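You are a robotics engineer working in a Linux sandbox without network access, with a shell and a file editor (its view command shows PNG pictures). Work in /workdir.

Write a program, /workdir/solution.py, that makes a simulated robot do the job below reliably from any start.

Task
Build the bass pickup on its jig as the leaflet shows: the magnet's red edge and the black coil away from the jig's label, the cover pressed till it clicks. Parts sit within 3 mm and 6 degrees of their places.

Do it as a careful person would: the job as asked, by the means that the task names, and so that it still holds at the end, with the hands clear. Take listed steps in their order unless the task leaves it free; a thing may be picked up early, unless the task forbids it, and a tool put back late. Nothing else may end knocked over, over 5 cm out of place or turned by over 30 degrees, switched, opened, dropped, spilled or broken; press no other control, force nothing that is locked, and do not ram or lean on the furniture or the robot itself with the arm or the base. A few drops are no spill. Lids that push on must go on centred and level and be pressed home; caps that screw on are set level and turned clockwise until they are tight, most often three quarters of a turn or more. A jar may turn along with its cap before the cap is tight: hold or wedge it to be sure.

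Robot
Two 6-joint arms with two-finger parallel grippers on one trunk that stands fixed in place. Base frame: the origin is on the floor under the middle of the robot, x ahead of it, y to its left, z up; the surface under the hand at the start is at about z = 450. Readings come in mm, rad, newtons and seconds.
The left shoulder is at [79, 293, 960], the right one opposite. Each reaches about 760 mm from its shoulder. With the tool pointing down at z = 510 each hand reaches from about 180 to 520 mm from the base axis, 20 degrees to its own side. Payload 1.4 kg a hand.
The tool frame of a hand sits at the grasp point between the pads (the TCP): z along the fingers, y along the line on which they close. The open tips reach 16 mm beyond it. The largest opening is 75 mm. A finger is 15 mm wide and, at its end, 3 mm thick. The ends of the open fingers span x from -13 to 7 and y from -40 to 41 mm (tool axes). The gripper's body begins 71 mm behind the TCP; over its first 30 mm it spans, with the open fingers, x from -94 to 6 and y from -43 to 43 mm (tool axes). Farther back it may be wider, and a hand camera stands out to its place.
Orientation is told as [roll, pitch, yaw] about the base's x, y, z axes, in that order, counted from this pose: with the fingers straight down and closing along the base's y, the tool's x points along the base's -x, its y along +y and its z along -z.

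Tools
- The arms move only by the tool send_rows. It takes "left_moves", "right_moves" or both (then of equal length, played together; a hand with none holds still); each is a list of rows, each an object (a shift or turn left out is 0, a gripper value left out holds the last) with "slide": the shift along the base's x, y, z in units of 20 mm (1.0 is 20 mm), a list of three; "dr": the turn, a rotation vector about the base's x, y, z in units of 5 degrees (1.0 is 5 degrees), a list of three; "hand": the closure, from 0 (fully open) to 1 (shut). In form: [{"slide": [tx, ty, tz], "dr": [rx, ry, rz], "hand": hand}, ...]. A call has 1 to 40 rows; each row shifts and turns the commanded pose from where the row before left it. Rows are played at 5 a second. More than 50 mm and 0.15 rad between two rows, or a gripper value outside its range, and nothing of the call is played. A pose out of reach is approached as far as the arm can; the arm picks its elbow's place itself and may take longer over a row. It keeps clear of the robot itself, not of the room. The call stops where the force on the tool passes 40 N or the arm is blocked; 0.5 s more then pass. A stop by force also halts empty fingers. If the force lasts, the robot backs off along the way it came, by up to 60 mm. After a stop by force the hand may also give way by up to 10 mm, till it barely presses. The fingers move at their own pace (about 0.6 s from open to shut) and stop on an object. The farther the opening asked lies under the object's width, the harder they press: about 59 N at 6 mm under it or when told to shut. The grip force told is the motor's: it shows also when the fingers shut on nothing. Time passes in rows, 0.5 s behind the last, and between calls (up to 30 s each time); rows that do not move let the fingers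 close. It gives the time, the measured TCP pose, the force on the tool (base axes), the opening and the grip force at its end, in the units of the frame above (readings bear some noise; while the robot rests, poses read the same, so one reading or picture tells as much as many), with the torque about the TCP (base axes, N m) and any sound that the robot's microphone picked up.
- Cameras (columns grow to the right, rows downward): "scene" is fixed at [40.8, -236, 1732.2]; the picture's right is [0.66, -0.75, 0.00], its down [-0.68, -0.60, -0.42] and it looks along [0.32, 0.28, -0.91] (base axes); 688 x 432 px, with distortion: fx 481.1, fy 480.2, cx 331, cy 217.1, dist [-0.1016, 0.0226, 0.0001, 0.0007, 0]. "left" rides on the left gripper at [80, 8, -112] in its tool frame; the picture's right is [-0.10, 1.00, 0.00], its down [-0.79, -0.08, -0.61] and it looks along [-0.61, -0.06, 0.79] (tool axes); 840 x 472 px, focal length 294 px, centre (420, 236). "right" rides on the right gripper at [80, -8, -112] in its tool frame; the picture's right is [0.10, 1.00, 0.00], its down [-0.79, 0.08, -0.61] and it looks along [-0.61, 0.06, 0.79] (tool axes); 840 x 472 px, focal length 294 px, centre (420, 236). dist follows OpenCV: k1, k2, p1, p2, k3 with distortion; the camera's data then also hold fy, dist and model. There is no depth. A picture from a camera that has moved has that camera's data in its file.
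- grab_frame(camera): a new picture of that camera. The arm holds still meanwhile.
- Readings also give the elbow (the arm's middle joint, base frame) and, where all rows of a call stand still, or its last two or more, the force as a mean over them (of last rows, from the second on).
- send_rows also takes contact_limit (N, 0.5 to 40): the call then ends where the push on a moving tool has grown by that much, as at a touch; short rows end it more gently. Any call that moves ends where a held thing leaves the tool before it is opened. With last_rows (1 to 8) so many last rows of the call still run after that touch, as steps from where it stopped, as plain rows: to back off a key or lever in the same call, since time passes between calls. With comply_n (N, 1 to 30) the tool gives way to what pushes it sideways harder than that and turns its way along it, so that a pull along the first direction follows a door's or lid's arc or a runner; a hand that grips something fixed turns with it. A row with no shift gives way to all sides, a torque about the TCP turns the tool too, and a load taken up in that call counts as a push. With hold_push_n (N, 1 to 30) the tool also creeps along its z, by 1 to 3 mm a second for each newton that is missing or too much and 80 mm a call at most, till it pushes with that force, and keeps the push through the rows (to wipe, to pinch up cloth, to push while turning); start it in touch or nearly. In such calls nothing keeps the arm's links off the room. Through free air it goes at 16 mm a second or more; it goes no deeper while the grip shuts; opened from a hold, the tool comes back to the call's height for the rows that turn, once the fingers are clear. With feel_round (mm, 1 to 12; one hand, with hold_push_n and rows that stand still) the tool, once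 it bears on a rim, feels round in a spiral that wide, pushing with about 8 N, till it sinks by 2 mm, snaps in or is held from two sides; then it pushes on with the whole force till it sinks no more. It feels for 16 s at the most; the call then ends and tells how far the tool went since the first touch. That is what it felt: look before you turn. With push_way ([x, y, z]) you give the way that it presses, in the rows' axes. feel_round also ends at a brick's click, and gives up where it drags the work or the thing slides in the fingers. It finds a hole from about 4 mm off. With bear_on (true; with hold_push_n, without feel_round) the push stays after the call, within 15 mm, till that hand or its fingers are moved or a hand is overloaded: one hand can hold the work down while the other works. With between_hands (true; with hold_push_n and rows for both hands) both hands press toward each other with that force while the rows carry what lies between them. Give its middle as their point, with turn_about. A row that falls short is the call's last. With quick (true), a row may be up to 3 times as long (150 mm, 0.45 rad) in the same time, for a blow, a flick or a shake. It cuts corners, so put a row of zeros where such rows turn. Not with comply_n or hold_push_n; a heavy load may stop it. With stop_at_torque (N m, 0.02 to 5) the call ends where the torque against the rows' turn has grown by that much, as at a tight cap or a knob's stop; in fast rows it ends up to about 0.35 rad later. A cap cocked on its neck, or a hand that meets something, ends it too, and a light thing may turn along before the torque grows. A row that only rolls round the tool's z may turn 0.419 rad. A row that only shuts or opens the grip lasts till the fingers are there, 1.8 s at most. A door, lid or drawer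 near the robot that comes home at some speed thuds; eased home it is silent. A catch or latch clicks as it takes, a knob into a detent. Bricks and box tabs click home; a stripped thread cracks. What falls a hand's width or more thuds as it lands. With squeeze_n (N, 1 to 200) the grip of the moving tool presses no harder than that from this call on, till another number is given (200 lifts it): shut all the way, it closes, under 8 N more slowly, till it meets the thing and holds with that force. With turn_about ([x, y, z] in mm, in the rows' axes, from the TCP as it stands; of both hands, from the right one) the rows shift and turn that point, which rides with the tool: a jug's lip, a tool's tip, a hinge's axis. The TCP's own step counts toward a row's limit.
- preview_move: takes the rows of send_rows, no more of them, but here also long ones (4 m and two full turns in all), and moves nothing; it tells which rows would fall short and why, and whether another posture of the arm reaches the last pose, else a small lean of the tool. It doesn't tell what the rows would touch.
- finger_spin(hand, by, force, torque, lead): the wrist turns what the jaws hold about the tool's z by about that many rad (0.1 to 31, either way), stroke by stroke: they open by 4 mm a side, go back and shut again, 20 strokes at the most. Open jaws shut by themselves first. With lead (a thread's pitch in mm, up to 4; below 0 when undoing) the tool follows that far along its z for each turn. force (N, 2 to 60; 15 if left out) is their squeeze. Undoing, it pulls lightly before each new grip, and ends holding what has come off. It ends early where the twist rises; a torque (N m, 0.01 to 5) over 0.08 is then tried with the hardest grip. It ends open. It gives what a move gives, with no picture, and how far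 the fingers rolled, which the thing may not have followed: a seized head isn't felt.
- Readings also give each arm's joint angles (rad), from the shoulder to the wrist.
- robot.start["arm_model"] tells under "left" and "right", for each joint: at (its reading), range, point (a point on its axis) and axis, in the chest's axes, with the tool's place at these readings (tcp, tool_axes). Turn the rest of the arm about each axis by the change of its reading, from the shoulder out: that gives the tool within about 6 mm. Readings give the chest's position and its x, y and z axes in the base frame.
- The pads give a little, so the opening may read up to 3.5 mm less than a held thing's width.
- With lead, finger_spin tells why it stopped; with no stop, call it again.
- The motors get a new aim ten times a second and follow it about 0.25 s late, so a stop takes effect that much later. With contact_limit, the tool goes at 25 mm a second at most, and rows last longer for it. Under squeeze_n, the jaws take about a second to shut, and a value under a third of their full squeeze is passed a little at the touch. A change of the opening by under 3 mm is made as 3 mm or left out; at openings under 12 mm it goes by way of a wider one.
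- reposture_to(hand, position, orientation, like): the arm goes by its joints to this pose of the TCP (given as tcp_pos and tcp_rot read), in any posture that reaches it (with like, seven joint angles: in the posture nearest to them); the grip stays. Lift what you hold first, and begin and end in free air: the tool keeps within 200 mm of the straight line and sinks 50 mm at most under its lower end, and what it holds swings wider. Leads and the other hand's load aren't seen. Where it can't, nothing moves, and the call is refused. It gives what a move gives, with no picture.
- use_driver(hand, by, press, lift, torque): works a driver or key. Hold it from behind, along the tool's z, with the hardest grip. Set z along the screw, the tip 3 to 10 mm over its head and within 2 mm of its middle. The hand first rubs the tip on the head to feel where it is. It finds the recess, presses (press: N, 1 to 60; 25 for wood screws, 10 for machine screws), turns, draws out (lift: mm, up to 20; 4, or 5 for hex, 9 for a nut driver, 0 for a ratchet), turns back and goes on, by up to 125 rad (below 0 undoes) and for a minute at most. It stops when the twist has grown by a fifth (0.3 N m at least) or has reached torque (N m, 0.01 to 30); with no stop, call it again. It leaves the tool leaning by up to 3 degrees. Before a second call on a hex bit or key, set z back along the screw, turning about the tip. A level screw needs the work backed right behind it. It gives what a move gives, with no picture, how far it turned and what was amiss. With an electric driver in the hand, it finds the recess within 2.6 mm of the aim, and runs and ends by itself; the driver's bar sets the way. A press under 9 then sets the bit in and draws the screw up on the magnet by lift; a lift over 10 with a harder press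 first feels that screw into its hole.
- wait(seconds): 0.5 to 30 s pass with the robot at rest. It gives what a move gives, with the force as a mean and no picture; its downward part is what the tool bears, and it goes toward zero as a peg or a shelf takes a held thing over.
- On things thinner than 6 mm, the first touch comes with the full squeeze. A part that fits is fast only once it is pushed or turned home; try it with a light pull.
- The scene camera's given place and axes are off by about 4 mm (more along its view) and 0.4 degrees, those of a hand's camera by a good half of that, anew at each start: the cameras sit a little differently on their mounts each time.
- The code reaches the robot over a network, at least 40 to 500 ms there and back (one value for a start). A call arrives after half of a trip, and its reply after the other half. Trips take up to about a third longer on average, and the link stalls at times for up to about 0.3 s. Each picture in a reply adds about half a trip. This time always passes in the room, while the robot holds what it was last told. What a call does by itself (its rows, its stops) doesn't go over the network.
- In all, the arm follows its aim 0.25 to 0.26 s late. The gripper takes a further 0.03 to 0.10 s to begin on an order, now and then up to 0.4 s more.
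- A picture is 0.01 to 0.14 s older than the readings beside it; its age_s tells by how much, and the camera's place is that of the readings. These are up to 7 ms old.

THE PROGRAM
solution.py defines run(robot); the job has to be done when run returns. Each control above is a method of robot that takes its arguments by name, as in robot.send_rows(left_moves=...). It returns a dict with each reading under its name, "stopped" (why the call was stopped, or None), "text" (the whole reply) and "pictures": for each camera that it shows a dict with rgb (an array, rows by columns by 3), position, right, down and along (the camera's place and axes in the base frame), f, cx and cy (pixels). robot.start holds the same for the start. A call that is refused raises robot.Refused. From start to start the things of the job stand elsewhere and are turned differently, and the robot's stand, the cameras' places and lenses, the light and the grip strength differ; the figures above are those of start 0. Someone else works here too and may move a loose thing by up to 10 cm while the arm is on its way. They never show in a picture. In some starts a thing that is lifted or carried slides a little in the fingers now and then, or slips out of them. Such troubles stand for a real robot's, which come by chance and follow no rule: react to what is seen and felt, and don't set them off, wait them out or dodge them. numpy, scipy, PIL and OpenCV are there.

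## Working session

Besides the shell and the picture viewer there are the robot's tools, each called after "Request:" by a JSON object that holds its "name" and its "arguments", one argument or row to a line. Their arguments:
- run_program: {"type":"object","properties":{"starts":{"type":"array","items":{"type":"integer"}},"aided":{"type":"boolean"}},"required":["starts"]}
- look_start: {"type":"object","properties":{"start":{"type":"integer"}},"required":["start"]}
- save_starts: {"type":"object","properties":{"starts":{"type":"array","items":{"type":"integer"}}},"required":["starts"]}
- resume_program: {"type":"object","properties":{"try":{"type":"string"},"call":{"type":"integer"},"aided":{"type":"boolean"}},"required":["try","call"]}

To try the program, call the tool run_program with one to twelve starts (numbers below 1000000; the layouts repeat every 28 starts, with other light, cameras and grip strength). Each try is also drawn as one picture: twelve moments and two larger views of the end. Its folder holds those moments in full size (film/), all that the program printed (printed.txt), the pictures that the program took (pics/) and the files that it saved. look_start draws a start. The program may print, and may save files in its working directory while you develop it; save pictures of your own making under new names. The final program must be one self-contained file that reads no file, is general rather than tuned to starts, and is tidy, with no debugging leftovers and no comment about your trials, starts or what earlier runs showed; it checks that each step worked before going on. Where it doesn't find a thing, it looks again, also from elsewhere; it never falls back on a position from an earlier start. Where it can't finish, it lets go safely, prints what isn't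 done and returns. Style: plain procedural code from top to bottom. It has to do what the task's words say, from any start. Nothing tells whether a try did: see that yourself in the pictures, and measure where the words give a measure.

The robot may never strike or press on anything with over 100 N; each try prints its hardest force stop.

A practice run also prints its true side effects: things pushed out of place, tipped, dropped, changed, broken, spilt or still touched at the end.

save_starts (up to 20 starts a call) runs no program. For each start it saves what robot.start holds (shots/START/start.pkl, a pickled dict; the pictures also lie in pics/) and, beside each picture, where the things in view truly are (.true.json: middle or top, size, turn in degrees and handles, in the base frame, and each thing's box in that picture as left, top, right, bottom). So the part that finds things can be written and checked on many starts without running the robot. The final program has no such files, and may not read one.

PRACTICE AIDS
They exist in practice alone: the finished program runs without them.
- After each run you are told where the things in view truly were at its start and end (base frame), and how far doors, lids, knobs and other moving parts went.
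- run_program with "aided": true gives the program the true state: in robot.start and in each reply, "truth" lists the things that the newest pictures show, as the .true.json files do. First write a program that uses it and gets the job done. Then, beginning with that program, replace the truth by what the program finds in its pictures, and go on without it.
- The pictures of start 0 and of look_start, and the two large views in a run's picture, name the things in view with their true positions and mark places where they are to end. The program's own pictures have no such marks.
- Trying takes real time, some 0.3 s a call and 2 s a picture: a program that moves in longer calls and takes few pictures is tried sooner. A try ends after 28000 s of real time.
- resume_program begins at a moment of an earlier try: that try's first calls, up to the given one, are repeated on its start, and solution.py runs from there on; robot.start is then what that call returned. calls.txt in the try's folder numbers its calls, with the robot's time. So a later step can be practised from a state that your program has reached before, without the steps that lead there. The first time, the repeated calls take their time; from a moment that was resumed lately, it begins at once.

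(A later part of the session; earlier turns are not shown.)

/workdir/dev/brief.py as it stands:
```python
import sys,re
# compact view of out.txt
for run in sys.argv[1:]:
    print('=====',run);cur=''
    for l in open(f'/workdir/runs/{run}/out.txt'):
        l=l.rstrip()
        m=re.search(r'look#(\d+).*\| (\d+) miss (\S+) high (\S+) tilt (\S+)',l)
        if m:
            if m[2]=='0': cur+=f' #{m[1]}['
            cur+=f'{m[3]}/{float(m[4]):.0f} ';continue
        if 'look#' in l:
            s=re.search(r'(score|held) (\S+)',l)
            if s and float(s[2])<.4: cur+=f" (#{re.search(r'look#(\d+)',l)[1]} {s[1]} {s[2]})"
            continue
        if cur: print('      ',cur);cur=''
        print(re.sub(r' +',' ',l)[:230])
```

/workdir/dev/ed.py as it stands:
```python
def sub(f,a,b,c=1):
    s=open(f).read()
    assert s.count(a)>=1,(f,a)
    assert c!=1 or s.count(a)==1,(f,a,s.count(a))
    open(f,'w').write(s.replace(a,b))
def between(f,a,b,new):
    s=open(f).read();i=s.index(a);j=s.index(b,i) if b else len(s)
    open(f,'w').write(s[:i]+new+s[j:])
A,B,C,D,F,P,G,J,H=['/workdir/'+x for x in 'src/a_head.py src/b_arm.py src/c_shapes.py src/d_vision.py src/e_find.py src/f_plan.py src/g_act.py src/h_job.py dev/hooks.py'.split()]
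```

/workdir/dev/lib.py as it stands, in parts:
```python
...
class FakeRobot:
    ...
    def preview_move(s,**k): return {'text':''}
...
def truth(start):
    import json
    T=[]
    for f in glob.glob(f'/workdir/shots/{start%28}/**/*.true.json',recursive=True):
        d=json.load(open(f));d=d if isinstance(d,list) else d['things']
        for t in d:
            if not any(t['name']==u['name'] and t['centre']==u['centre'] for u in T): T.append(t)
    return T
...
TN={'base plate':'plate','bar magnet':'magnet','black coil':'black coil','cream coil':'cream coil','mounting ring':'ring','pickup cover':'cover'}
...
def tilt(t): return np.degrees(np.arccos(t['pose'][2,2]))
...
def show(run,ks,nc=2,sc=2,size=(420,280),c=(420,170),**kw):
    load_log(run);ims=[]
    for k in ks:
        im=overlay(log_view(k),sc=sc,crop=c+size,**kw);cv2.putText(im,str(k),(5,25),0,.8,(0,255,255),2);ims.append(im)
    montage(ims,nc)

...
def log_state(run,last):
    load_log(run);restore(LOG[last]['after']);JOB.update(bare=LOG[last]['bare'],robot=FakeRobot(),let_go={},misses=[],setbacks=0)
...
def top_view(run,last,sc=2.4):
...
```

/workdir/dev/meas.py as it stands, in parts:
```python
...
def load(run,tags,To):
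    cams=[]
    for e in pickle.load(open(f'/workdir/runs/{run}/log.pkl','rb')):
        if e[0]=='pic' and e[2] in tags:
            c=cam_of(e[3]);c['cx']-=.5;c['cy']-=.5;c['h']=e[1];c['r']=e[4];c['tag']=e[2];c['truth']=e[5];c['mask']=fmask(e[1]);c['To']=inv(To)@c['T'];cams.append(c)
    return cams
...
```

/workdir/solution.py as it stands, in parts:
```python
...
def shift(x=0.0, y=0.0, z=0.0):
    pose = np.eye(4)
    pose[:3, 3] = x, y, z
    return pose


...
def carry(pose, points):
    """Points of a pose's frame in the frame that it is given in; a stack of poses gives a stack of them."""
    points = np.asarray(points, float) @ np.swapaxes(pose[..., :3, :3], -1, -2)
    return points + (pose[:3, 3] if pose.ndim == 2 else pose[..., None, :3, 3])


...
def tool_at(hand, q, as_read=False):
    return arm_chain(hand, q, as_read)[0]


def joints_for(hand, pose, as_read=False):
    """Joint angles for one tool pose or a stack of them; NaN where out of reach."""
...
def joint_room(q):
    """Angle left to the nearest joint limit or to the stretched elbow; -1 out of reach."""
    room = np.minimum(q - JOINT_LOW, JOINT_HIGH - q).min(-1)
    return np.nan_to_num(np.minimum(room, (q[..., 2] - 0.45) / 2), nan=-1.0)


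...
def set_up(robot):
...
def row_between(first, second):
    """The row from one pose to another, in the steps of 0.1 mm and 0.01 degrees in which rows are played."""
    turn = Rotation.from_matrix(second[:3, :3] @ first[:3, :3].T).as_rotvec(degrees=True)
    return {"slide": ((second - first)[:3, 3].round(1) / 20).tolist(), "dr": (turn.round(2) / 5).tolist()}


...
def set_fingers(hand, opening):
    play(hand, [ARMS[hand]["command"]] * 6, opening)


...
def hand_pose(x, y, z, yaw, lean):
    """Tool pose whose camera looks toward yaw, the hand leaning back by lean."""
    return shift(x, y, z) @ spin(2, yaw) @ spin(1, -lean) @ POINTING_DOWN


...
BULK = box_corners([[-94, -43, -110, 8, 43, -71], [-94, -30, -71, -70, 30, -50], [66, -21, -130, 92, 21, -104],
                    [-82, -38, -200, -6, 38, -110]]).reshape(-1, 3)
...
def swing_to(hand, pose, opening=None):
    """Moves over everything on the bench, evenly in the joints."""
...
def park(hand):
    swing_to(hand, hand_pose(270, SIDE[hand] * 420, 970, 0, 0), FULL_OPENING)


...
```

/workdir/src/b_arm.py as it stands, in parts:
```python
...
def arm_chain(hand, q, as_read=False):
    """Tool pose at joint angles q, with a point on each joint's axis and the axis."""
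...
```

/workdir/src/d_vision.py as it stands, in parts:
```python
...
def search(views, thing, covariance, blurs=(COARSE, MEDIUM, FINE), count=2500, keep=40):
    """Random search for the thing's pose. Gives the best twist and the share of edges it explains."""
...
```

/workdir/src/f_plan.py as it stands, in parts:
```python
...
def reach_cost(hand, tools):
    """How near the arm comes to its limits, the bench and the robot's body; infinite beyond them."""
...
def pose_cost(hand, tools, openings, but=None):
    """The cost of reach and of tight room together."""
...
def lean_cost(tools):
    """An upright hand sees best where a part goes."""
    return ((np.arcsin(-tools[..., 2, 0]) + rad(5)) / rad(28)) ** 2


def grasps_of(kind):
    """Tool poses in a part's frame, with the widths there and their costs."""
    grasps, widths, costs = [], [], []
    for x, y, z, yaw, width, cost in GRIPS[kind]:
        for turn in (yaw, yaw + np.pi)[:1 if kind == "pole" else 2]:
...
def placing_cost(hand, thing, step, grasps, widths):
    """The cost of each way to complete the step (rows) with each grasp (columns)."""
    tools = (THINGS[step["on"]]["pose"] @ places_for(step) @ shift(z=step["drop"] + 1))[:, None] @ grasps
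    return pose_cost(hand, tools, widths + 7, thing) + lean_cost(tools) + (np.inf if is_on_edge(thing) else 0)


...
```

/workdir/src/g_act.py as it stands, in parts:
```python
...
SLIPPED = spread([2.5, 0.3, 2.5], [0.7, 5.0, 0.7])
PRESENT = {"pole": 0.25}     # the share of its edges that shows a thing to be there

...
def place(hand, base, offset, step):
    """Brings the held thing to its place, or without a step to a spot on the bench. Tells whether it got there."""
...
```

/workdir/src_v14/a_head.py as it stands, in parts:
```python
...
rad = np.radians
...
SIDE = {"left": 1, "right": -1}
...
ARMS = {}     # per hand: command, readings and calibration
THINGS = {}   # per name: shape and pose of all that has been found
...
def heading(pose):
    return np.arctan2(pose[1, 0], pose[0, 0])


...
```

```bash
cd /workdir && python dev/brief.py 027_start14 | grep -v "place True\|dip True\|pick True\|enter True" | cut -c1-170 | head -130
```

```text
===== 027_start14
 135 SURVEY#27 True cover:0.71 ring:0.71 cream c:0.58 black c:0.68 magnet:0.83 plate:0.74^ rest:0.73 pole 1:0.56 pole 2:0.54 pole 3:0.47 pole 4:0.47 pole 5:0.46 pole 6:0.
 135 PLAN plate left 0.77 (301,188) yaw-50 lean-0 tip [10. 0. 4.] skew 0.00 open 66
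        #29[1.5/0  #30[0.9/1 
 189 !!CUT stopped in row 8 (left hand): the held thing left the tool; the commanded pose is now the measured one
 189 LOST plate 0.00 [308.25 180.77 780.1 ]
 189 pick False open 0.00 off
 323 SURVEY#58 True rest:0.73 cover:0.72 ring:0.84 cream c:0.60 black c:0.70 magnet:0.80 plate:0.75^ pole 1:0.50 pole 2:0.48 pole 3:0.45 pole 4:0.44 pole 5:0.44 pole 6:0.
 323 PLAN plate left 1.06 (308,179) yaw-50 lean-5 tip [0. 0. 5.] skew 0.00 open 66
        #60[1.0/0  #61[0.8/-1 
 370 to ('jig', True, '(423,61) yaw-90 lean-5')
        #64[1.0/-0 0.7/-0 
 400 SEATED plate True [ 0.1 -0.3 0.7 -0.2 -0.2 -0.1]
 400 PLAN magnet right 2.39 (340,-110) yaw-29 lean10 tip [4. 0. 3.] skew 0.00 open 31
        (#69 score 0.06)
 421 pick False open 31.30 off
 555 SURVEY#97 True rest:0.73 cover:0.73 ring:0.84 cream c:0.59 black c:0.68 magnet:0.81 pole 1:0.52 pole 2:0.51 pole 3:0.49 pole 4:0.47 pole 5:0.47 pole 6:0.46 pole 7:0.
 555 built plate:0.81
 555 PLAN magnet right 2.57 (417,-147) yaw-29 lean15 tip [4. 0. 3.] skew 0.00 open 25
        #99[1.6/-0  #100[2.4/-1 2.1/-1 0.4/-1 
 598 to ('plate', True, '(423,55) yaw90 lean15')
        #105[1.1/-2 1.2/-2 1.1/-2 0.9/-2 
 627 SEATED magnet True [ 0. 0.3 0.2 -0.2 -0.2 0. ]
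 627 PLAN cream coil left 2.02 (525,158) yaw-13 lean5 tip [0. 0. 3.] skew 0.00 open 41
        #112[2.4/-0  #113[2.2/-1 0.3/-1 
 660 to ('plate', True, '(411,65) yaw-90 lean5')
        #117[1.8/1 0.8/1 
 693 SEATED cream coil True [-0.1 -0.4 0.6 1. 0.7 0.1]
 693 PLAN black coil right 11.94 (633,-130) yaw63 lean40 tip [-10. 0. 10.] skew 30.00 open 54
        #122[1.9/-2  #123[1.9/-2 
       1.9/-1 0.5/-2 
       1.4/-3 
       0.3/-0 
 743 to ('plate', True, '(435,44) yaw90 lean38')
        #130[3.7/1 3.4/1 0.6/-1 
 772 dip False 4.69 [-0.39 0.58 -3.85] [-4.7, -1.5, -0.1]
 772 enter False [ 1.4 -0.9 7.8 -0.5 0.1 -0.2] [-4.7, -1.5, -0.1]
        #134[1.9/-2 0.8/-3 
 792 dip False 2.78 [ 0.52 0.84 -0.44] [-1.0, -1.1, 0.4]
 792 enter False [ 0.5 -1.4 9.3 -0. -0.1 0. ] [-1.0, -1.1, 0.4]
        #137[1.1/-2 0.8/-2 
 812 dip False 3.35 [-0.08 0.81 -1.07] [-0.9, -1.9, 0.6]
 812 enter False [ 0.7 -0. 9.3 0.2 0.1 0.3] [-0.9, -1.9, 0.6]
        #140[0.9/-0 0.6/-0 
 834 dip False 5.04 [-0.68 0.33 -3.02] [-0.2, -1.2, 0.4]
 834 enter False [ 0.5 -0.3 9. 0. -0.1 0.1] [-0.2, -1.2, 0.4]
        #143[2.2/0 0.6/1 
 857 dip False 6.44 [-0.79 -0.07 -4.39] [-0.7, -0.6, 0.7]
 857 enter False [ 0.6 -0.9 9.1 0.1 -0.1 0.1] [-0.7, -0.6, 0.7]
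        #146[1.5/-0 0.3/0 
 879 dip False 5.82 [-0.98 -0.04 -3.43] [-2.3, -1.0, -0.4]
 879 enter False [ 0.8 -0.5 9.4 0.1 -0. 0.1] [-2.3, -1.0, -0.4]
 882 place False
 1018 SURVEY#176 True rest:0.73 cover:0.71 black c:0.57^ pole 1:0.52 pole 2:0.52 pole 3:0.48 pole 4:0.46 pole 5:0.46 pole 6:0.45 pole 7:0.45 pole 8:0.42
 1018 built plate:0.77 magnet:0.73 coil:0.60
 1018 PLAN black coil left 3.51 (496,91) yaw-80 lean23 tip [10. 0. 8.] skew 0.00 open 41
        #178[1.3/2  #179[1.0/2 
       1.4/-4 
       1.6/-0 1.6/-1 1.9/-1 1.1/-1 
 1090 to ('plate', True, '(435,77) yaw-90 lean10')
        #187[2.0/1 0.6/1 
 1118 SEATED black coil True [ 0. -0.1 0.2 -0.3 0.4 -0.1]
 1118 PLAN pole 1 left 0.82 (318,369) yaw75 lean-5 tip [ 0. 0. 14.] skew 0.00 open 28
        (#191 score 0.27) #192[1.0/0  #193[1.2/-0 0.7/-0 
        (#195 held 0.00)
 1144 to ('black coil', True, '(434,90) yaw-120 lean-5')
        (#196 held 0.00) #197[2.1/1 0.4/2 
        (#199 held 0.00)
 1179 SEATED pole in hole 1 of the black coil True [ 0. -0.1 0.5 0.6 0.2 0. ]
 1179 PLAN pole 2 left 0.86 (380,380) yaw90 lean-5 tip [ 0. 0. 14.] skew 0.00 open 28
        (#201 score 0.29) #202[2.0/0  #203[2.0/1 1.3/1 0.9/1 
 1206 to ('black coil', True, '(436,75) yaw60 lean-6')
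        #208[1.9/1 1.0/0 1.0/0 0.5/0 
        (#212 held 0.00)
 1238 SEATED pole in hole 2 of the black coil True [-0. 0. -0.3 -0.1 -0.2 -0. ]
 1238 PLAN pole 3 right 1.62 (519,-140) yaw120 lean-10 tip [ 0. 0. 15.] skew 0.00 open 28
        #215[2.8/-3  #216[2.5/-1 0.5/-0 
        (#218 held 0.00)
 1268 to ('black coil', True, '(437,50) yaw-60 lean-11')
        (#219 held 0.00) #220[0.6/-4 
       2.3/-1 1.2/-0 1.0/-0 0.9/-0 0.9/-0 1.0/-0 0.4/-0 
        (#228 held 0.00)
 1312 SEATED pole in hole 3 of the black coil True [ 0. 0.2 0.9 -1. 0.4 -0. ]
 1312 PLAN pole 4 right 1.38 (364,-11) yaw0 lean-5 tip [ 0. 0. 14.] skew 0.00 open 28
        #231[1.0/-1  #232[1.0/-2 
        (#233 held 0.00)
 1336 to ('black coil', True, '(435,34) yaw-60 lean-5')
        (#234 held 0.00) #235[2.5/2 0.4/2 
        (#237 held 0.00)
 1362 SEATED pole in hole 4 of the black coil True [ 0. 0. 0.8 -0.4 0.4 -0. ]
 1362 PLAN pole 5 left 0.80 (383,316) yaw-75 lean-5 tip [ 0. 0. 14.] skew 0.00 open 28
        (#239 score 0.25) #240[1.6/0  #241[2.2/-0 0.8/0 
        (#243 held 0.00)
 1392 to ('cream coil', True, '(412,93) yaw60 lean-5')
        (#244 held 0.00) #245[2.0/2 0.9/2 0.3/2 
        (#248 held 0.00)
 1424 SEATED pole in hole 1 of the cream coil True [ 0.1 0.1 -0.1 -0.1 0. 0. ]
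 1424 PLAN pole 6 left 0.84 (320,37) yaw-135 lean-5 tip [ 0. 0. 14.] skew 0.00 open 28
        #251[1.6/1  (#252 score 0.25)
 1442 pick False open 27.90 off
 1578 at place pole in hole 2 of the cream coil 0.52 0 [ 0.1 -0.2 -4.3 1.6 -1. 0.2]
 1578 at place pole in hole 3 of the cream coil 0.54 0 [ 0.2 0.3 -4.2 2.4 -1.4 0.6]
 1578 at place pole in hole 4 of the cream coil 0.50 0 [ 0.4 0.1 -4.3 1.7 -0.9 0.8]
 1578 SURVEY#280 True rest:0.73 cover:0.73 ring:0.79 pole 1:0.47 pole 2:0.47 pole 3:0.36^
 1578 built plate:0.83 magnet:0.00 coil:0.66 coil:0.71 pole:0.56 pole:0.53 pole:0.55 pole:0.51 pole:0.55
 1578 PLAN pole 1 left 1.05 (410,158) yaw-90 lean-5 tip [ 0. 0. 14.] skew 0.00 open 28
        #282[1.7/1  #283[1.0/0 
 1634 to ('cream coil', True, '(412,74) yaw60 lean-5')
        #286[0.7/2 0.2/1 
        (#288 held 0.00)
 1665 SEATED pole in hole 2 of the cream coil True [-0. -0. -0.4 0.3 -0.1 0. ]
 1665 PLAN pole 2 left 0.86 (321,37) yaw-135 lean-5 tip [ 0. 0. 14.] skew 0.00 open 28
        #291[1.1/0  (#292 score 0.23)
 1684 pick False open 27.90 off
 1817 at place pole in hole 3 of the cream coil 0.48 0 [ 0.2 -0.2 -4.1 0.2 -0.5 0.3]
 1817 SURVEY#320 True rest:0.73 cover:0.73 ring:0.84 pole 1:0.43 pole 2:0.43
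 1817 built plate:0.83 magnet:0.00 coil:0.66 coil:0.72 pole:0.55 pole:0.56 pole:0.54 pole:0.50 pole:0.51 pole:0.57
 1817 PLAN pole 1 right 1.19 (433,-119) yaw-45 lean-5 tip [ 0. 0. 14.] skew 0.00 open 28
        #322[1.8/-2  #323[4.3/-1 2.4/-1 1.8/-1 1.7/-1 0.4/-1 
        (#328 held 0.00)
 1863 to ('cream coil', True, '(412,51) yaw-60 lean-5')
        (#329 held 0.00) #330[2.3/-0 0.5/-1 
        (#332 held 0.00)
 1893 SEATED pole in hole 3 of the cream coil True [-0. -0.1 -0.2 0.1 -0.1 0. ]
 1893 PLAN pole 2 none
 2027 at place pole in hole 4 of the cream coil 0.46 0 [-0. 0.2 -3.7 2.3 -1.1 -0.3]
 2027 SURVEY#361 True rest:0.73 cover:0.74 ring:0.82 pole 1:0.46
 2027 built plate:0.81 magnet:0.00 coil:0.68 coil:0.69 pole:0.55 pole:0.56 pole:0.52 pole:0.52 pole:0.55 pole:0.56 pole:0.57
 2027 PLAN pole 1 right 1.13 (321,40) yaw135 lean-5 tip [ 0. 0. 14.] skew 0.00 open 28
        #363[0.9/-2  #364[1.1/-1 
```

```bash
cd /workdir && cat > tmp/s.py <<'E'
exec(open('/workdir/dev/lib.py').read())
show('027_start14',[191,251,252,292],nc=2,sc=2,size=(360,240),c=(420,200),r=.6)
E
python tmp/s.py; python - <<'E'
import glob,re,collections
R=collections.defaultdict(list)
for f in sorted(glob.glob('/workdir/runs/02[5-7]*/out.txt')):
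    kind=None;lean=None
    for l in open(f):
        m=re.search(r'PLAN (\w+ ?\w*)',l)
        if m: kind=m[1].split()[0] if 'coil' not in m[1] else 'coil'
        m=re.search(r"to \(.*lean(-?\d+)",l)
        if m: lean=int(m[1]);n=0
        m=re.search(r'enter (True|False)',l)
        if m: R[kind,int(round(lean/15))*15].append(m[1][0]+(str(n) if n else ''));n+=1
for k in sorted(R): print(k,' '.join(R[k]))
E
```

```text
('coil', 0) T T T T T T T T
('coil', 15) T T T T
('coil', 45) F F1 F2 F3 F4 F5 T
('cover', 0) T
('cover', 15) T T
('magnet', -15) T T
('magnet', 0) T F T1 T
('magnet', 15) T F F1 T2
('magnet', 30) T
('magnet', 45) F F1 F2 F3 F4 F5
('plate', 0) T T T T T T
('plate', 15) T T
('pole', -45) T
('pole', -30) T
('pole', -15) T T T T T T T T
('pole', 0) T T T T T T T T T T T T T T T T T T T T T T T F T1 T
('pole', 15) T
('pole', 30) T T
('pole', 45) F F1 F2 F3 F4 F5 F T1
('ring', 15) T
('ring', 30) F T1
('ring', 45) T
```

View /workdir/tmp/a.png

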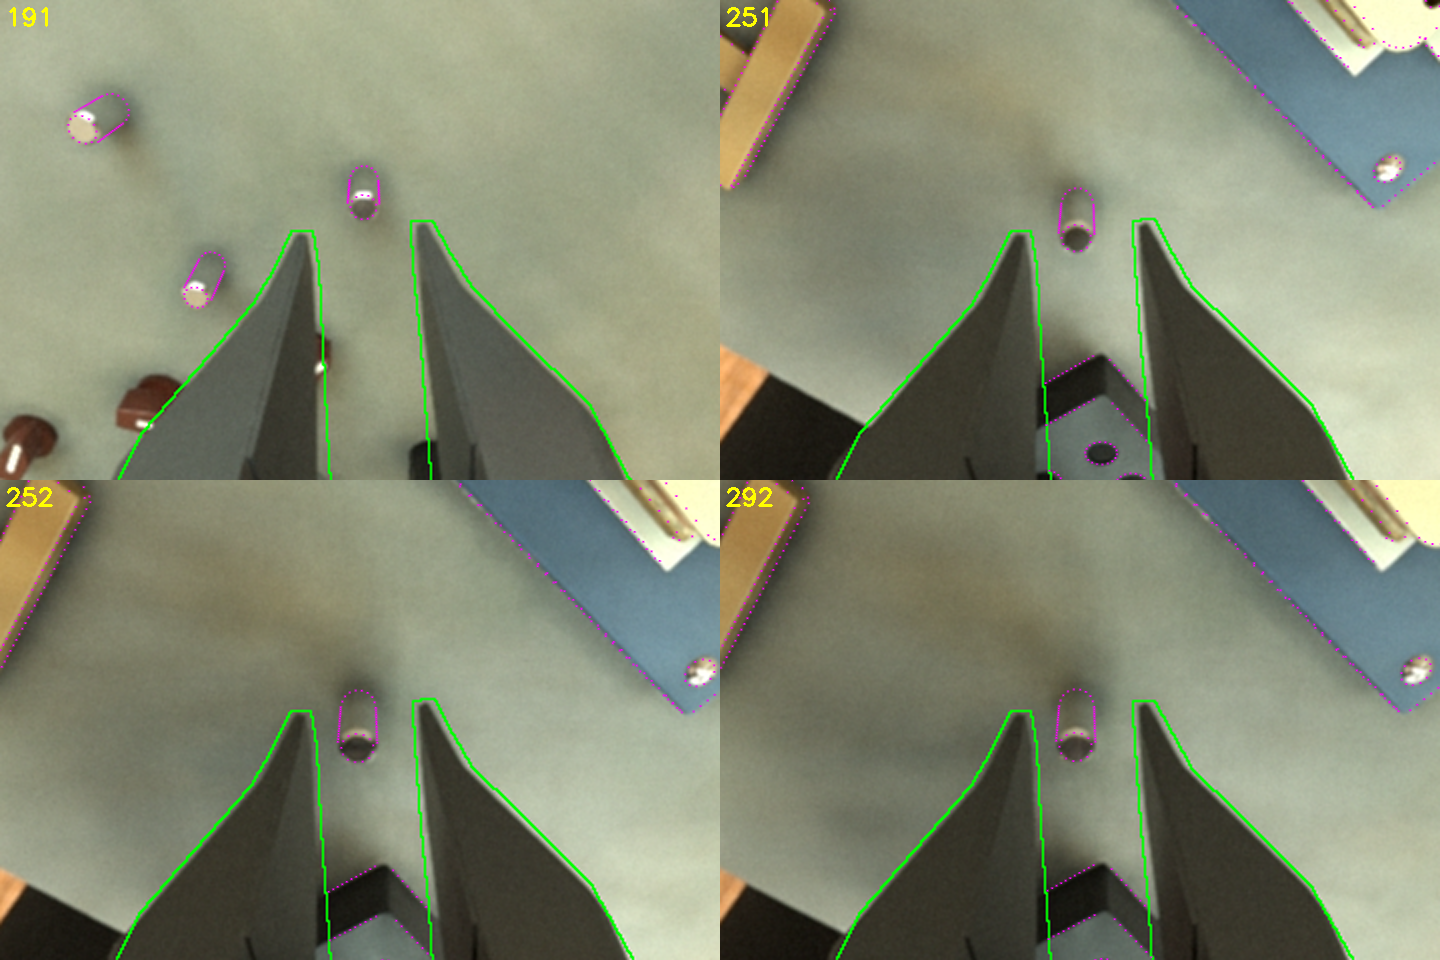

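```bash
cd /workdir && cat > tmp/e.py <<'E'
exec(open('/workdir/dev/ed.py').read())
sub(G,'PRESENT = {"pole": 0.25}     #','PRESENT = {"pole": 0.15}     #')
sub(P,'''    return ((np.arcsin(-tools[..., 2, 0]) + rad(5)) / rad(28)) ** 2
''','''    return ((np.arcsin(-tools[..., 2, 0]) + rad(5)) / rad(28)) ** 2


def aiming_cost(tools):
    """From far aside, the camera cannot tell the height of a part from its place."""
    return lean_cost(tools) + np.maximum(np.arcsin(-tools[..., 2, 0]) - rad(27), 0) / rad(2)
''')
sub(P,'pose_cost(hand, tools, widths + 7, thing) + lean_cost(tools)','pose_cost(hand, tools, widths + 7, thing) + aiming_cost(tools)')
E
python tmp/e.py
cat > tmp/s.py <<'E'
exec(open('/workdir/dev/lib.py').read())
im=top_view('027_start15',27,2.4)
cv2.imwrite('/workdir/tmp/a.png',im[250:,100:800])
log_state('027_start15',27)
for n,t in THINGS.items(): print(n,t['pose'][:3,3],round(np.degrees(heading(t['pose']))),round(tilt(t)))
for h in SIDE: print(ARMS[h]['root'][:3,3])
for s in range(28):
    T=truth(s);print(s,[(t['name'],np.round(t['centre']).astype(int).tolist(),t.get('turned',t.get('turn'))) for t in T if t['centre'][0]<235 and (t['name'] in TN or 'pole' in t['name'])])
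E
python tmp/s.py
```

```text
jig [374.33  21.47 739.82] -89 0
rack [395.78 187.39 740.05] 1 0
cover [233.39  -3.31 740.43] 75 0
ring [496.6   76.57 740.18] 97 0
cream coil [ 412.8  -136.94  740.35] 162 0
black coil [ 528.76 -148.21  740.23] 124 0
magnet [ 223.45 -151.43  739.98] 94 0
plate [194.81 179.42 745.19] 109 4
rest [242.06 108.96 740.09] 91 0
leaflet [578.33  21.47 740.  ] 2 22
pole 1 [347.11 -73.21 740.12] 0 0
pole 2 [372.77 118.18 740.03] 0 0
pole 3 [287.68 302.82 740.05] 0 0
pole 4 [336.89 117.8  740.05] 0 0
pole 5 [504.6  -69.31 740.34] 0 0
pole 6 [471.77 295.31 739.96] 0 0
pole 7 [428.22 -27.21 739.95] 0 0
pole 8 [293.68  33.59 739.98] 0 0
[ 60.  300.  960.1]
[  60.  -300.   960.1]
0 []
1 []
2 []
3 []
4 []
5 []
6 []
7 []
8 [('black coil', [216, -196, 746], None)]
9 []
10 []
11 []
12 []
13 []
14 []
15 [('base plate', [197, 177, 754], None), ('bar magnet', [219, -155, 744], None), ('pickup cover', [232, -7, 751], None)]
16 []
17 []
18 []
19 [('base plate', [232, 85, 757], None), ('pickup cover', [222, -61, 751], None)]
20 []
21 []
22 []
23 []
24 []
25 [('pole piece', [222, 241, 752], None), ('pole piece', [191, 129, 752], None), ('pole piece', [230, -158, 752], None)]
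26 []
27 [('pole piece', [211, -10, 752], None), ('pole piece', [232, 35, 752], None)]
```

View /workdir/tmp/a.png

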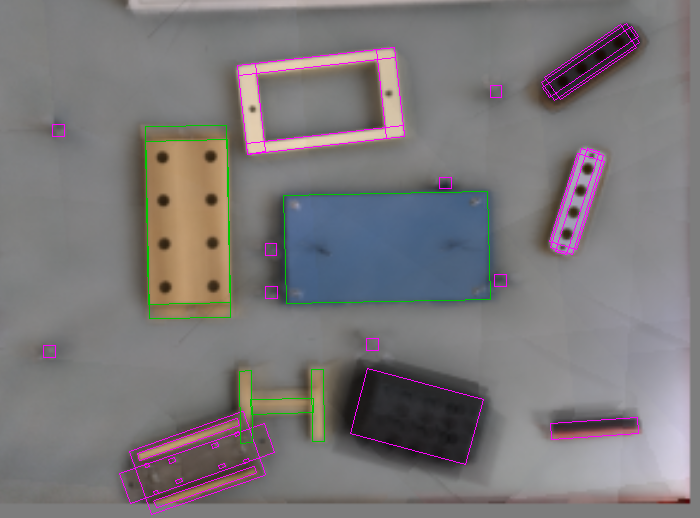

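```bash
cd /workdir && cat src/*.py > solution.py && cat >> solution.py <<'E'

import pickle
def run(robot):
    set_up(robot)
    for hand in SIDE: park(hand)
    out=[];R=np.random.default_rng(1);hand='left'
    def prev(hand,tool):
        arm = ARMS[hand]
        goal=tool
        path = [arm["command"], joints_for(hand, shift(z=70) @ goal, True)]
        poses = [tool_at(hand, q, True) for q in np.linspace(*path, 5)] + [goal]
        if np.isnan(poses).any(): return None
        return robot.preview_move(**{hand + "_moves": [row_between(a, b) for a, b in zip(poses, poses[1:])]})['text']
    while len(out)<900:
        p=(R.uniform(150,270),R.uniform(-200,330),R.uniform(760,775),R.uniform(-np.pi,np.pi),rad(R.uniform(-45,50)))
        T=hand_pose(*p)
        if joint_room(joints_for(hand,T,True))<.02: continue
        if carry(T,BULK)[:,0].min()>215 and p[0]>200: continue
        t=prev(hand,T)
        if t: out.append((p,t))
    pickle.dump(out,open('prev.pkl','wb'))
    swing_to('right',hand_pose(400,-40,880,rad(-40),rad(15)))
    for p in ((348,-132,760,rad(-168),rad(-5)),(245,-178,760,rad(-133),rad(30)),(321,37,770,rad(-135),rad(-5))):
        print(prev('left',hand_pose(*p)))
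    park('right')
    for p in ((348,-132,760,rad(-168),rad(-5)),(245,-178,760,rad(-133),rad(30)),(321,37,770,rad(-135),rad(-5))):
        print(prev('left',hand_pose(*p)))
E
```

```text
(no output)
```

Request:
{"name": "run_program", "arguments": {
  "starts": [15]
}}

```text
start 15: the program ran to its end; ended at 275 s after 912 calls; force stops 0; side effects: none; picture: runs/028_start15/film.png
truly, at the start (base frame, mm): base plate middle [197.0, 177.0, 754.0], turned -72.0 degrees; bar magnet middle [219.0, -155.0, 744.0], turned 93.0 degrees; black coil middle [523.0, -158.0, 746.0], turned 123.0 degrees; cream coil middle [408.0, -144.0, 746.0], turned 161.0 degrees; pole piece middle [476.0, 286.0, 752.0], turned 67.0 degrees; pole piece middle [293.0, 29.0, 752.0], turned -177.0 degrees; pole piece middle [344.0, -79.0, 752.0], turned 57.0 degrees; pole piece middle [293.0, 297.0, 752.0], turned -42.0 degrees; pole piece middle [374.0, 111.0, 752.0], turned 14.0 degrees; pole piece middle [502.0, -79.0, 752.0], turned -36.0 degrees; pole piece middle [338.0, 112.0, 752.0], turned -174.0 degrees; pole piece middle [426.0, -35.0, 752.0], turned -178.0 degrees; mounting ring middle [496.0, 67.0, 745.0], turned -85.0 degrees; pickup cover middle [232.0, -7.0, 751.0], turned -106.0 degrees; pointer knob middle [312.0, 377.0, 749.0], turned -70.0 degrees; pointer knob middle [378.0, 377.0, 749.0], turned -125.0 degrees
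truly, at the end (base frame, mm): base plate middle [197.0, 177.0, 754.0], turned -72.0 degrees; bar magnet middle [219.0, -155.0, 744.0], turned 93.0 degrees; black coil middle [523.0, -158.0, 746.0], turned 123.0 degrees; cream coil middle [408.0, -144.0, 746.0], turned 161.0 degrees; pole piece middle [476.0, 286.0, 752.0], turned 67.0 degrees; pole piece middle [293.0, 29.0, 752.0], turned -177.0 degrees; pole piece middle [344.0, -79.0, 752.0], turned 57.0 degrees; pole piece middle [293.0, 297.0, 752.0], turned -42.0 degrees; pole piece middle [374.0, 111.0, 752.0], turned 14.0 degrees; pole piece middle [502.0, -79.0, 752.0], turned -36.0 degrees; pole piece middle [338.0, 112.0, 752.0], turned -174.0 degrees; pole piece middle [426.0, -35.0, 752.0], turned -178.0 degrees; mounting ring middle [496.0, 67.0, 745.0], turned -85.0 degrees; pickup cover middle [232.0, -7.0, 751.0], turned -106.0 degrees; valve shield middle [348.0, 450.0, 769.0], turned -90.0 degrees; fuse cap middle [283.0, 450.0, 753.0], turned -90.0 degrees
left hand would fall short: row 3, 4, 5 (row 3: the arm would meet the other arm; short by 101.0 mm and 0.401 rad; another posture of the arm reaches the last pose)
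left hand would fall short: row 3, 4, 5 (row 3: the arm would meet the other arm; short by 110.0 mm and 0.332 rad; no clear posture reaches the last pose from here; it does with the tool turned by [-0.192, 0.175, 0.0] rad about the base axes)
left hand would fall short: row 4, 5 (row 4: the arm would meet the other arm; short by 93.0 mm and 0.419 rad; no clear posture reaches the last pose from here; it does with the tool turned by [0.262, 0.0, 0.017] rad about the base axes)
every row is in reach
every row is in reach
every row is in reach
```

```bash
cd /workdir && cat > tmp/s.py <<'E'
exec(open('/workdir/dev/lib.py').read())
import re,collections
log_state('027_start15',27)
for h in SIDE: ARMS[h]['errors']=ARMS[h]['errors']*0
D=pickle.load(open('runs/028_start15/prev.pkl','rb'))
C=collections.Counter()
rows=[]
for p,t in D:
    m=re.search(r'row (\d): ([^;]*)',t)
    k=(m[1],m[2][:60]) if m else 'ok';C[k]+=1
    T=hand_pose(*p);b=carry(T,BULK);q=joints_for('left',T,True);_,pts,_=arm_chain('left',q,True)
    rows.append((k,p,np.where(b[:,2]<938,b[:,0],999).min(),pts[3],pts[4],float(reach_cost('left',T)),b[b[:,0].argmin()]))
for k,v in C.most_common(): print(v,k)
for name,sel in (('tcp<170',lambda r:r[1][0]<170),('tcp>=170',lambda r:r[1][0]>=170)):
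    print(name)
    for lo in range(0,230,10):
        s=[r for r in rows if sel(r) and lo<=r[2]<lo+10]
        if s: print(lo,len(s),sum(r[0]=='ok' for r in s),'ok y:',sorted(round(r[6][1]) for r in s if r[0]=='ok')[:14],'bad y',sorted(round(r[6][1]) for r in s if r[0]!='ok')[::-1][:8])
E
python tmp/s.py
```

```text
463 ('4', "the arm would meet the robot's body")
241 ok
163 ('5', "the arm would meet the robot's body")
24 ('3', "the arm would meet the robot's body")
3 ('4', 'joint 4 at its end (1 is at the shoulder)')
3 ('2', "the arm would meet the robot's body")
2 ('3', 'joint 4 at its end (1 is at the shoulder)')
1 ('4', 'the arm would meet the other arm')
tcp<170
0 6 0 ok y: [] bad y [199, 157, 121, 98, 86, -86]
10 7 0 ok y: [] bad y [178, 149, 80, -37, -62, -142, -178]
20 10 0 ok y: [] bad y [202, 186, 168, 164, 162, 150, 86, 84]
30 6 0 ok y: [] bad y [201, 156, 153, 90, 32, -4]
40 5 0 ok y: [] bad y [163, 108, 78, 24, -74]
50 7 0 ok y: [] bad y [163, 108, 92, 91, -116, -129, -160]
60 10 0 ok y: [] bad y [321, 277, 219, 161, 156, 48, 21, 17]
70 20 0 ok y: [] bad y [318, 262, 184, 177, 160, 157, 110, 97]
80 10 0 ok y: [] bad y [295, 256, 208, 189, 61, 12, -47, -117]
90 13 0 ok y: [] bad y [422, 267, 181, 171, 127, 81, 59, 39]
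100 17 0 ok y: [] bad y [390, 347, 294, 276, 225, 218, 153, 149]
110 24 0 ok y: [] bad y [248, 211, 204, 197, 190, 176, 169, 154]
120 12 0 ok y: [] bad y [454, 403, 325, 282, 279, 123, 116, 58]
130 3 0 ok y: [] bad y [198, 145, 92]
140 3 0 ok y: [] bad y [324, 157, 95]
150 6 0 ok y: [] bad y [310, 274, 253, 141, 94, 29]
tcp>=170
0 2 0 ok y: [] bad y [217, 65]
10 5 0 ok y: [] bad y [441, 216, -99, -170, -232]
20 7 0 ok y: [] bad y [148, 129, 91, 69, -41, -117, -144]
30 13 0 ok y: [] bad y [198, 114, 112, 96, 54, 39, 27, -115]
40 17 0 ok y: [] bad y [451, 204, 175, 169, 159, 156, 156, 134]
50 17 0 ok y: [] bad y [178, 160, 142, 136, 132, 124, 109, 29]
60 21 0 ok y: [] bad y [200, 186, 164, 145, 137, 136, 135, 122]
70 19 0 ok y: [] bad y [456, 267, 256, 249, 230, 196, 179, 167]
80 39 0 ok y: [] bad y [455, 291, 234, 170, 167, 149, 113, 105]
90 34 4 ok y: [-10, 56, 71, 183] bad y [392, 294, 273, 263, 223, 210, 207, 174]
100 42 4 ok y: [-193, -140, 102, 125] bad y [368, 366, 291, 276, 253, 248, 230, 223]
110 44 6 ok y: [-88, -76, -53, 20, 144, 168] bad y [428, 398, 329, 319, 315, 287, 230, 214]
120 61 9 ok y: [-177, -153, -38, -23, 9, 173, 203, 252, 305] bad y [470, 412, 396, 355, 351, 338, 321, 308]
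130 50 11 ok y: [-143, -115, -103, -102, -87, -84, -8, -7, 120, 159, 237] bad y [464, 403, 374, 340, 339, 336, 320, 306]
140 61 14 ok y: [-131, -77, 17, 20, 59, 66, 74, 114, 177, 253, 264, 276, 281, 297] bad y [380, 362, 360, 347, 347, 311, 294, 285]
150 65 18 ok y: [-160, -158, -89, -28, -8, 8, 45, 73, 83, 85, 89, 124, 131, 186] bad y [446, 442, 373, 357, 277, 270, 258, 254]
160 51 19 ok y: [-202, -92, -70, -58, -10, -1, 1, 46, 83, 87, 88, 122, 159, 201] bad y [386, 357, 329, 268, 229, 201, 194, 185]
170 39 23 ok y: [-172, -113, -63, -56, -55, -41, -26, -16, 24, 26, 59, 81, 108, 130] bad y [318, 310, 273, 230, 178, 173, 124, 124]
180 34 30 ok y: [-136, -105, -47, 0, 27, 27, 33, 38, 44, 57, 71, 78, 79, 81] bad y [374, 238, 187, 32]
190 55 55 ok y: [-222, -206, -154, -135, -132, -115, -109, -39, -39, -10, -6, -4, -3, 1] bad y []
200 38 37 ok y: [-187, -186, -149, -122, -120, -103, -95, -87, -30, -22, -11, -1, 1, 13] bad y [13]
210 11 11 ok y: [-108, -11, 17, 54, 80, 124, 283, 283, 314, 314, 351] bad y []
```

```bash
cd /workdir && cat > tmp/s.py <<'E'
exec(open('/workdir/dev/lib.py').read())
import re,collections
log_state('027_start15',27)
for h in SIDE: ARMS[h]['errors']=ARMS[h]['errors']*0
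D=pickle.load(open('runs/028_start15/prev.pkl','rb'))
D=[(p,t) for p,t in D if 'joint 4' not in t and 'other arm' not in t]
ok=np.array(['short' not in t for p,t in D]);T=np.array([hand_pose(*p) for p,t in D])
row=np.array([int(re.search(r'row (\d):',t)[1]) if 'short' in t else 0 for p,t in D])
cands={f'tool{x},{y},{z}':carry(T,[[x,y,z]])[:,0] for x in(-94,-70,-44,-20,0,40,80) for y in (-40,0,40) for z in (16,0,-40,-70,-110,-166)}
ch=[arm_chain('left',joints_for('left',t,True),True)[1] for t in T]
cands.update({f'J{k+1}':np.array([c[k] for c in ch]) for k in (2,3,4)})
cands['fore']=(cands['J3']+cands['J4'])/2
def dist(P,X,Z): return np.hypot(np.maximum(P[:,0]-X,0),np.maximum(P[:,2]-Z,0))+np.minimum(np.maximum(P[:,0]-X,P[:,2]-Z),0)
left=~ok
for it in range(7):
    best=(0,)
    for n,P in cands.items():
        for X in (100,120,140,160):
            for Z in (800,820,840,860,880,900,920,960,1100):
                d=dist(P,X,Z);m=d[ok].min();c=(left&(d<m)).sum()
                if c>best[0]: best=(c,n,X,Z,m,d<m)
    if not best[0]: break
    print(left.sum(),best[:5]);left&=~best[5]
print(left.sum())
for i in np.where(left)[0][:12]: print(np.r_[D[i][0][:3],np.degrees(D[i][0][3:])].round(),row[i],cands['J5'][i].round(),cands['J4'][i].round())
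E
python tmp/s.py; python - <<'E'
import pickle
s=pickle.load(open('/workdir/shots/15/start.pkl','rb'))
print(s.keys());print(s['text'][:1500] if 'text' in s else '')
E
```

```text
653 (np.int64(538), 'tool-44,0,-110', 100, 820, np.float64(139.0027593810937))
115 (np.int64(41), 'tool80,0,-110', 160, 840, np.float64(22.58859417943131))
74 (np.int64(33), 'tool0,-40,0', 100, 800, np.float64(77.59599882256546))
41 (np.int64(13), 'tool0,40,0', 100, 800, np.float64(77.6358763474721))
28 (np.int64(11), 'tool-70,-40,-70', 100, 860, np.float64(92.74031480799042))
17 (np.int64(4), 'tool-94,0,-40', 160, 800, np.float64(54.98006441528046))
13 (np.int64(4), 'tool0,-40,-40', 100, 800, np.float64(82.89922628458505))
9
[247. 217. 774.  61.  21.] 5 [238. 201. 945.] [ 238.  201. 1019.]
[207. 262. 762. -27.   6.] 4 [230. 250. 932.] [ 223.  252. 1006.]
[270. -41. 767.  46.  20.] 5 [259. -52. 938.] [ 263.  -59. 1012.]
[215. 313. 771.  16.  -1.] 4 [260. 326. 936.] [ 261.  326. 1010.]
[258. 244. 772.  60.  46.] 5 [214. 167. 920.] [225. 158. 992.]
[191. 308. 765.  20. -14.] 4 [269. 336. 916.] [286. 340. 988.]
[202. 282. 763. -18.   5.] 4 [230. 273. 932.] [ 223.  274. 1006.]
[224. 170. 768. -75.  10.] 5 [228. 155. 940.] [ 220.  162. 1013.]
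[205.  57. 771.  41.   1.] 5 [236.  84. 938.] [ 236.   84. 1012.]
dict_keys(['stopped', 'text', 'time_s', 'left_tcp_pos', 'left_tcp_rot', 'left_wrist_force', 'left_wrist_torque', 'left_opening', 'left_grasp_force', 'left_joint angles', 'left_elbow', 'right_tcp_pos', 'right_tcp_rot', 'right_wrist_force', 'right_wrist_torque', 'right_opening', 'right_grasp_force', 'right_joint angles', 'right_elbow', 'chest position', 'chest axes', 'pictures', 'arm_model'])
time_s: 0.0
left_tcp_pos: [301.8, 151.4, 962.7]
left_tcp_rot: [0.005, -0.023, -0.012]
left_wrist_force: [0.5, -0.1, 0.0]
left_wrist_torque: [0.02, -0.03, -0.02]
left_opening: 75.1
left_grasp_force: 0.1
left_joint angles: [0.489, 0.176, 0.0, 1.696, 1.251, 1.587, 0.476]
left_elbow: [118.9, 268.9, 1219.9]
right_tcp_pos: [347.5, -186.7, 962.3]
right_tcp_rot: [0.019, -0.007, 0.009]
right_wrist_force: [0.2, 0.0, 0.5]
right_wrist_torque: [0.03, -0.02, 0.02]
right_opening: 75.1
right_grasp_force: 0.0
right_joint angles: [0.323, 0.29, 0.0, 1.562, 1.276, 1.555, 0.314]
right_elbow: [150.1, -269.9, 1213.1]
chest position: [0.0, -0.0, 960.1]
chest axes: [[1.0, -0.0004, 0.0], [0.0004, 1.0, 0.0], [0.0, 0.0, 1.0]]
```

```bash
cd /workdir && cat > tmp/s.py <<'E'
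exec(open('/workdir/dev/lib.py').read())
import re,collections
log_state('027_start15',27)
for h in SIDE: ARMS[h]['errors']=ARMS[h]['errors']*0
D=pickle.load(open('runs/028_start15/prev.pkl','rb'))
D=[(p,t) for p,t in D if 'joint 4' not in t and 'other arm' not in t]
ok=np.array(['short' not in t for p,t in D]);T=np.array([hand_pose(*p) for p,t in D])
def dist(P,X,Z): return np.hypot(np.maximum(P[...,0]-X,0),np.maximum(P[...,2]-Z,0))+np.minimum(np.maximum(P[...,0]-X,P[...,2]-Z),0)
from scipy.optimize import minimize
def margin(v):
    X,Z=v[:2];ax,az,ar,bx,bz,br,cx,cz,cr,fy,fz,fr,by=v[2:]
    pts=np.array([[ax,0,az],[bx,by,bz],[bx,-by,bz],[cx,8,cz],[0,fy,fz],[0,-fy,fz]]);r=np.array([ar,br,br,cr,fr,fr])
    return (dist(carry(T,pts),X,Z)-r).min(1)
def loss(v,s): return np.logaddexp(0,-margin(v)*np.where(ok,1,-1)/s).sum()
for X,Z in ((150,870),(160,900),(140,850),(120,850)):
    v=np.array([X,Z,-44,-130,60,-44,-70,50,80,-112,25,40,0,20,20.])
    for s in (6,3,1.5): v=minimize(loss,v,args=(s,),method='Powell').x
    m=margin(v);print(v.round(),((m>0)!=ok).sum(),np.sort(m[ok])[:5],np.sort(m[~ok])[-8:])
E
python tmp/s.py
```

```text
[ 123.  882. -464. -120.  -13.  -82.  -65.   54.  110. -177.   39.   41.  -27.   61.   52.] 11 [-2.76 -2.64 -1.61  0.33  0.34] [ 0.28  0.46  0.48  1.59  2.13  2.52  3.36 19.18]
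[ 160.  902.  -70. -107.   69.  -94.  -68.   12.   59. -173.   28.   43.  -19.   21.   52.] 11 [-1.84 -1.26 -0.91 -0.46  0.04] [-0.11  0.25  0.3   0.53  0.65  0.8   2.12 14.28]
[ 154.  847.  -72.  -93.   76.  -63.  -61.   45.   71. -132.   41.   43.  -19.   27.   33.] 14 [-4.09 -1.71 -1.28 -0.99 -0.49] [ 0.2   0.51  0.55  0.59  0.69  0.84  2.16 15.52]
[  99.  843. -191. -217.  102.  -89.  -56.   68.  142. -158.   54.   41.  -28.   86.   60.] 11 [-2.93 -2.82 -1.79 -0.46  0.14] [-0.18  0.18  0.52  1.87  2.63  3.02  3.5  18.99]
```

```bash
cd /workdir && cat src/*.py > solution.py && cat >> solution.py <<'E'

import pickle
def run(robot):
    set_up(robot)
    for hand in SIDE: park(hand)
    out=[];R=np.random.default_rng(2);hand='left'
    def dist(P,X,Z): return np.hypot(np.maximum(P[...,0]-X,0),np.maximum(P[...,2]-Z,0))+np.minimum(np.maximum(P[...,0]-X,P[...,2]-Z),0)
    pts=np.array([[-70,0,-107],[-94,52,-68],[-94,-52,-68],[59,8,-173],[0,43,-19],[0,-43,-19]]);r=np.array([69,12,12,28,21,21])
    def prev(hand,goal,h=None):
        arm = ARMS[hand]
        path = [arm["command"], joints_for(hand, shift(x=40,z=40) @ goal, True)]
        poses = [tool_at(hand, q, True) for q in np.linspace(*path, 5)] + [goal]
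        if np.isnan(poses).any(): return None
        rows=[row_between(a, b) for a, b in zip(poses, poses[1:])]
        if h is not None: rows[0]['hand']=h
        return robot.preview_move(**{hand + "_moves": rows})['text']
    swing_to('left',hand_pose(330,200,900,0,0))
    P=[]
    while len(P)<450:
        p=(R.uniform(165,270),R.uniform(-200,330),R.uniform(755,790),R.uniform(-np.pi,np.pi),rad(R.uniform(-45,40)))
        T=hand_pose(*p)
        if joint_room(joints_for(hand,T,True))<.02: continue
        m=(dist(carry(T,pts),160,902)-r)
        if m[:4].min()<-15 or m.min()>12: continue
        P.append(p)
    for op in (75,15):
        set_fingers('left',op)
        out.append([(p,prev(hand,hand_pose(*p))) for p in P])
    out.append([(p,prev(hand,hand_pose(*p),0.0)) for p in P[:100]])
    pickle.dump(out,open('prev.pkl','wb'))
E
```

```text
(no output)
```

Request:
{"name": "run_program", "arguments": {
  "starts": [15]
}}

```text
start 15: the program ran to its end; ended at 292 s after 989 calls; force stops 0; side effects: none; picture: runs/029_start15/film.png
truly, at the start (base frame, mm): base plate middle [197.0, 177.0, 754.0], turned -72.0 degrees; bar magnet middle [219.0, -155.0, 744.0], turned 93.0 degrees; black coil middle [523.0, -158.0, 746.0], turned 123.0 degrees; cream coil middle [408.0, -144.0, 746.0], turned 161.0 degrees; pole piece middle [476.0, 286.0, 752.0], turned 67.0 degrees; pole piece middle [293.0, 29.0, 752.0], turned -177.0 degrees; pole piece middle [344.0, -79.0, 752.0], turned 57.0 degrees; pole piece middle [293.0, 297.0, 752.0], turned -42.0 degrees; pole piece middle [374.0, 111.0, 752.0], turned 14.0 degrees; pole piece middle [502.0, -79.0, 752.0], turned -36.0 degrees; pole piece middle [338.0, 112.0, 752.0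], turned -174.0 degrees; pole piece middle [426.0, -35.0, 752.0], turned -178.0 degrees; mounting ring middle [496.0, 67.0, 745.0], turned -85.0 degrees; pickup cover middle [232.0, -7.0, 751.0], turned -106.0 degrees; pointer knob middle [312.0, 377.0, 749.0], turned -70.0 degrees; pointer knob middle [378.0, 377.0, 749.0], turned -125.0 degrees
truly, at the end (base frame, mm): base plate middle [197.0, 177.0, 754.0], turned -72.0 degrees; bar magnet middle [219.0, -155.0, 744.0], turned 93.0 degrees; black coil middle [523.0, -158.0, 746.0], turned 123.0 degrees; cream coil middle [408.0, -144.0, 746.0], turned 161.0 degrees; pole piece middle [293.0, 29.0, 752.0], turned -177.0 degrees; pole piece middle [344.0, -79.0, 752.0], turned 57.0 degrees; pole piece middle [293.0, 297.0, 752.0], turned -42.0 degrees; pole piece middle [374.0, 111.0, 752.0], turned 14.0 degrees; pole piece middle [502.0, -79.0, 752.0], turned -36.0 degrees; pole piece middle [338.0, 112.0, 752.0], turned -174.0 degrees; pole piece middle [426.0, -35.0, 752.0], turned -178.0 degrees; mounting ring middle [496.0, 67.0, 745.0], turned -85.0 degrees; pickup cover middle [232.0, -7.0, 751.0], turned -106.0 degrees; pointer knob middle [312.0, 377.0, 749.0], turned -70.0 degrees; pointer knob middle [378.0, 377.0, 749.0], turned -125.0 degrees; pointer knob middle [444.0, 376.0, 749.0], turned -50.0 degrees
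```

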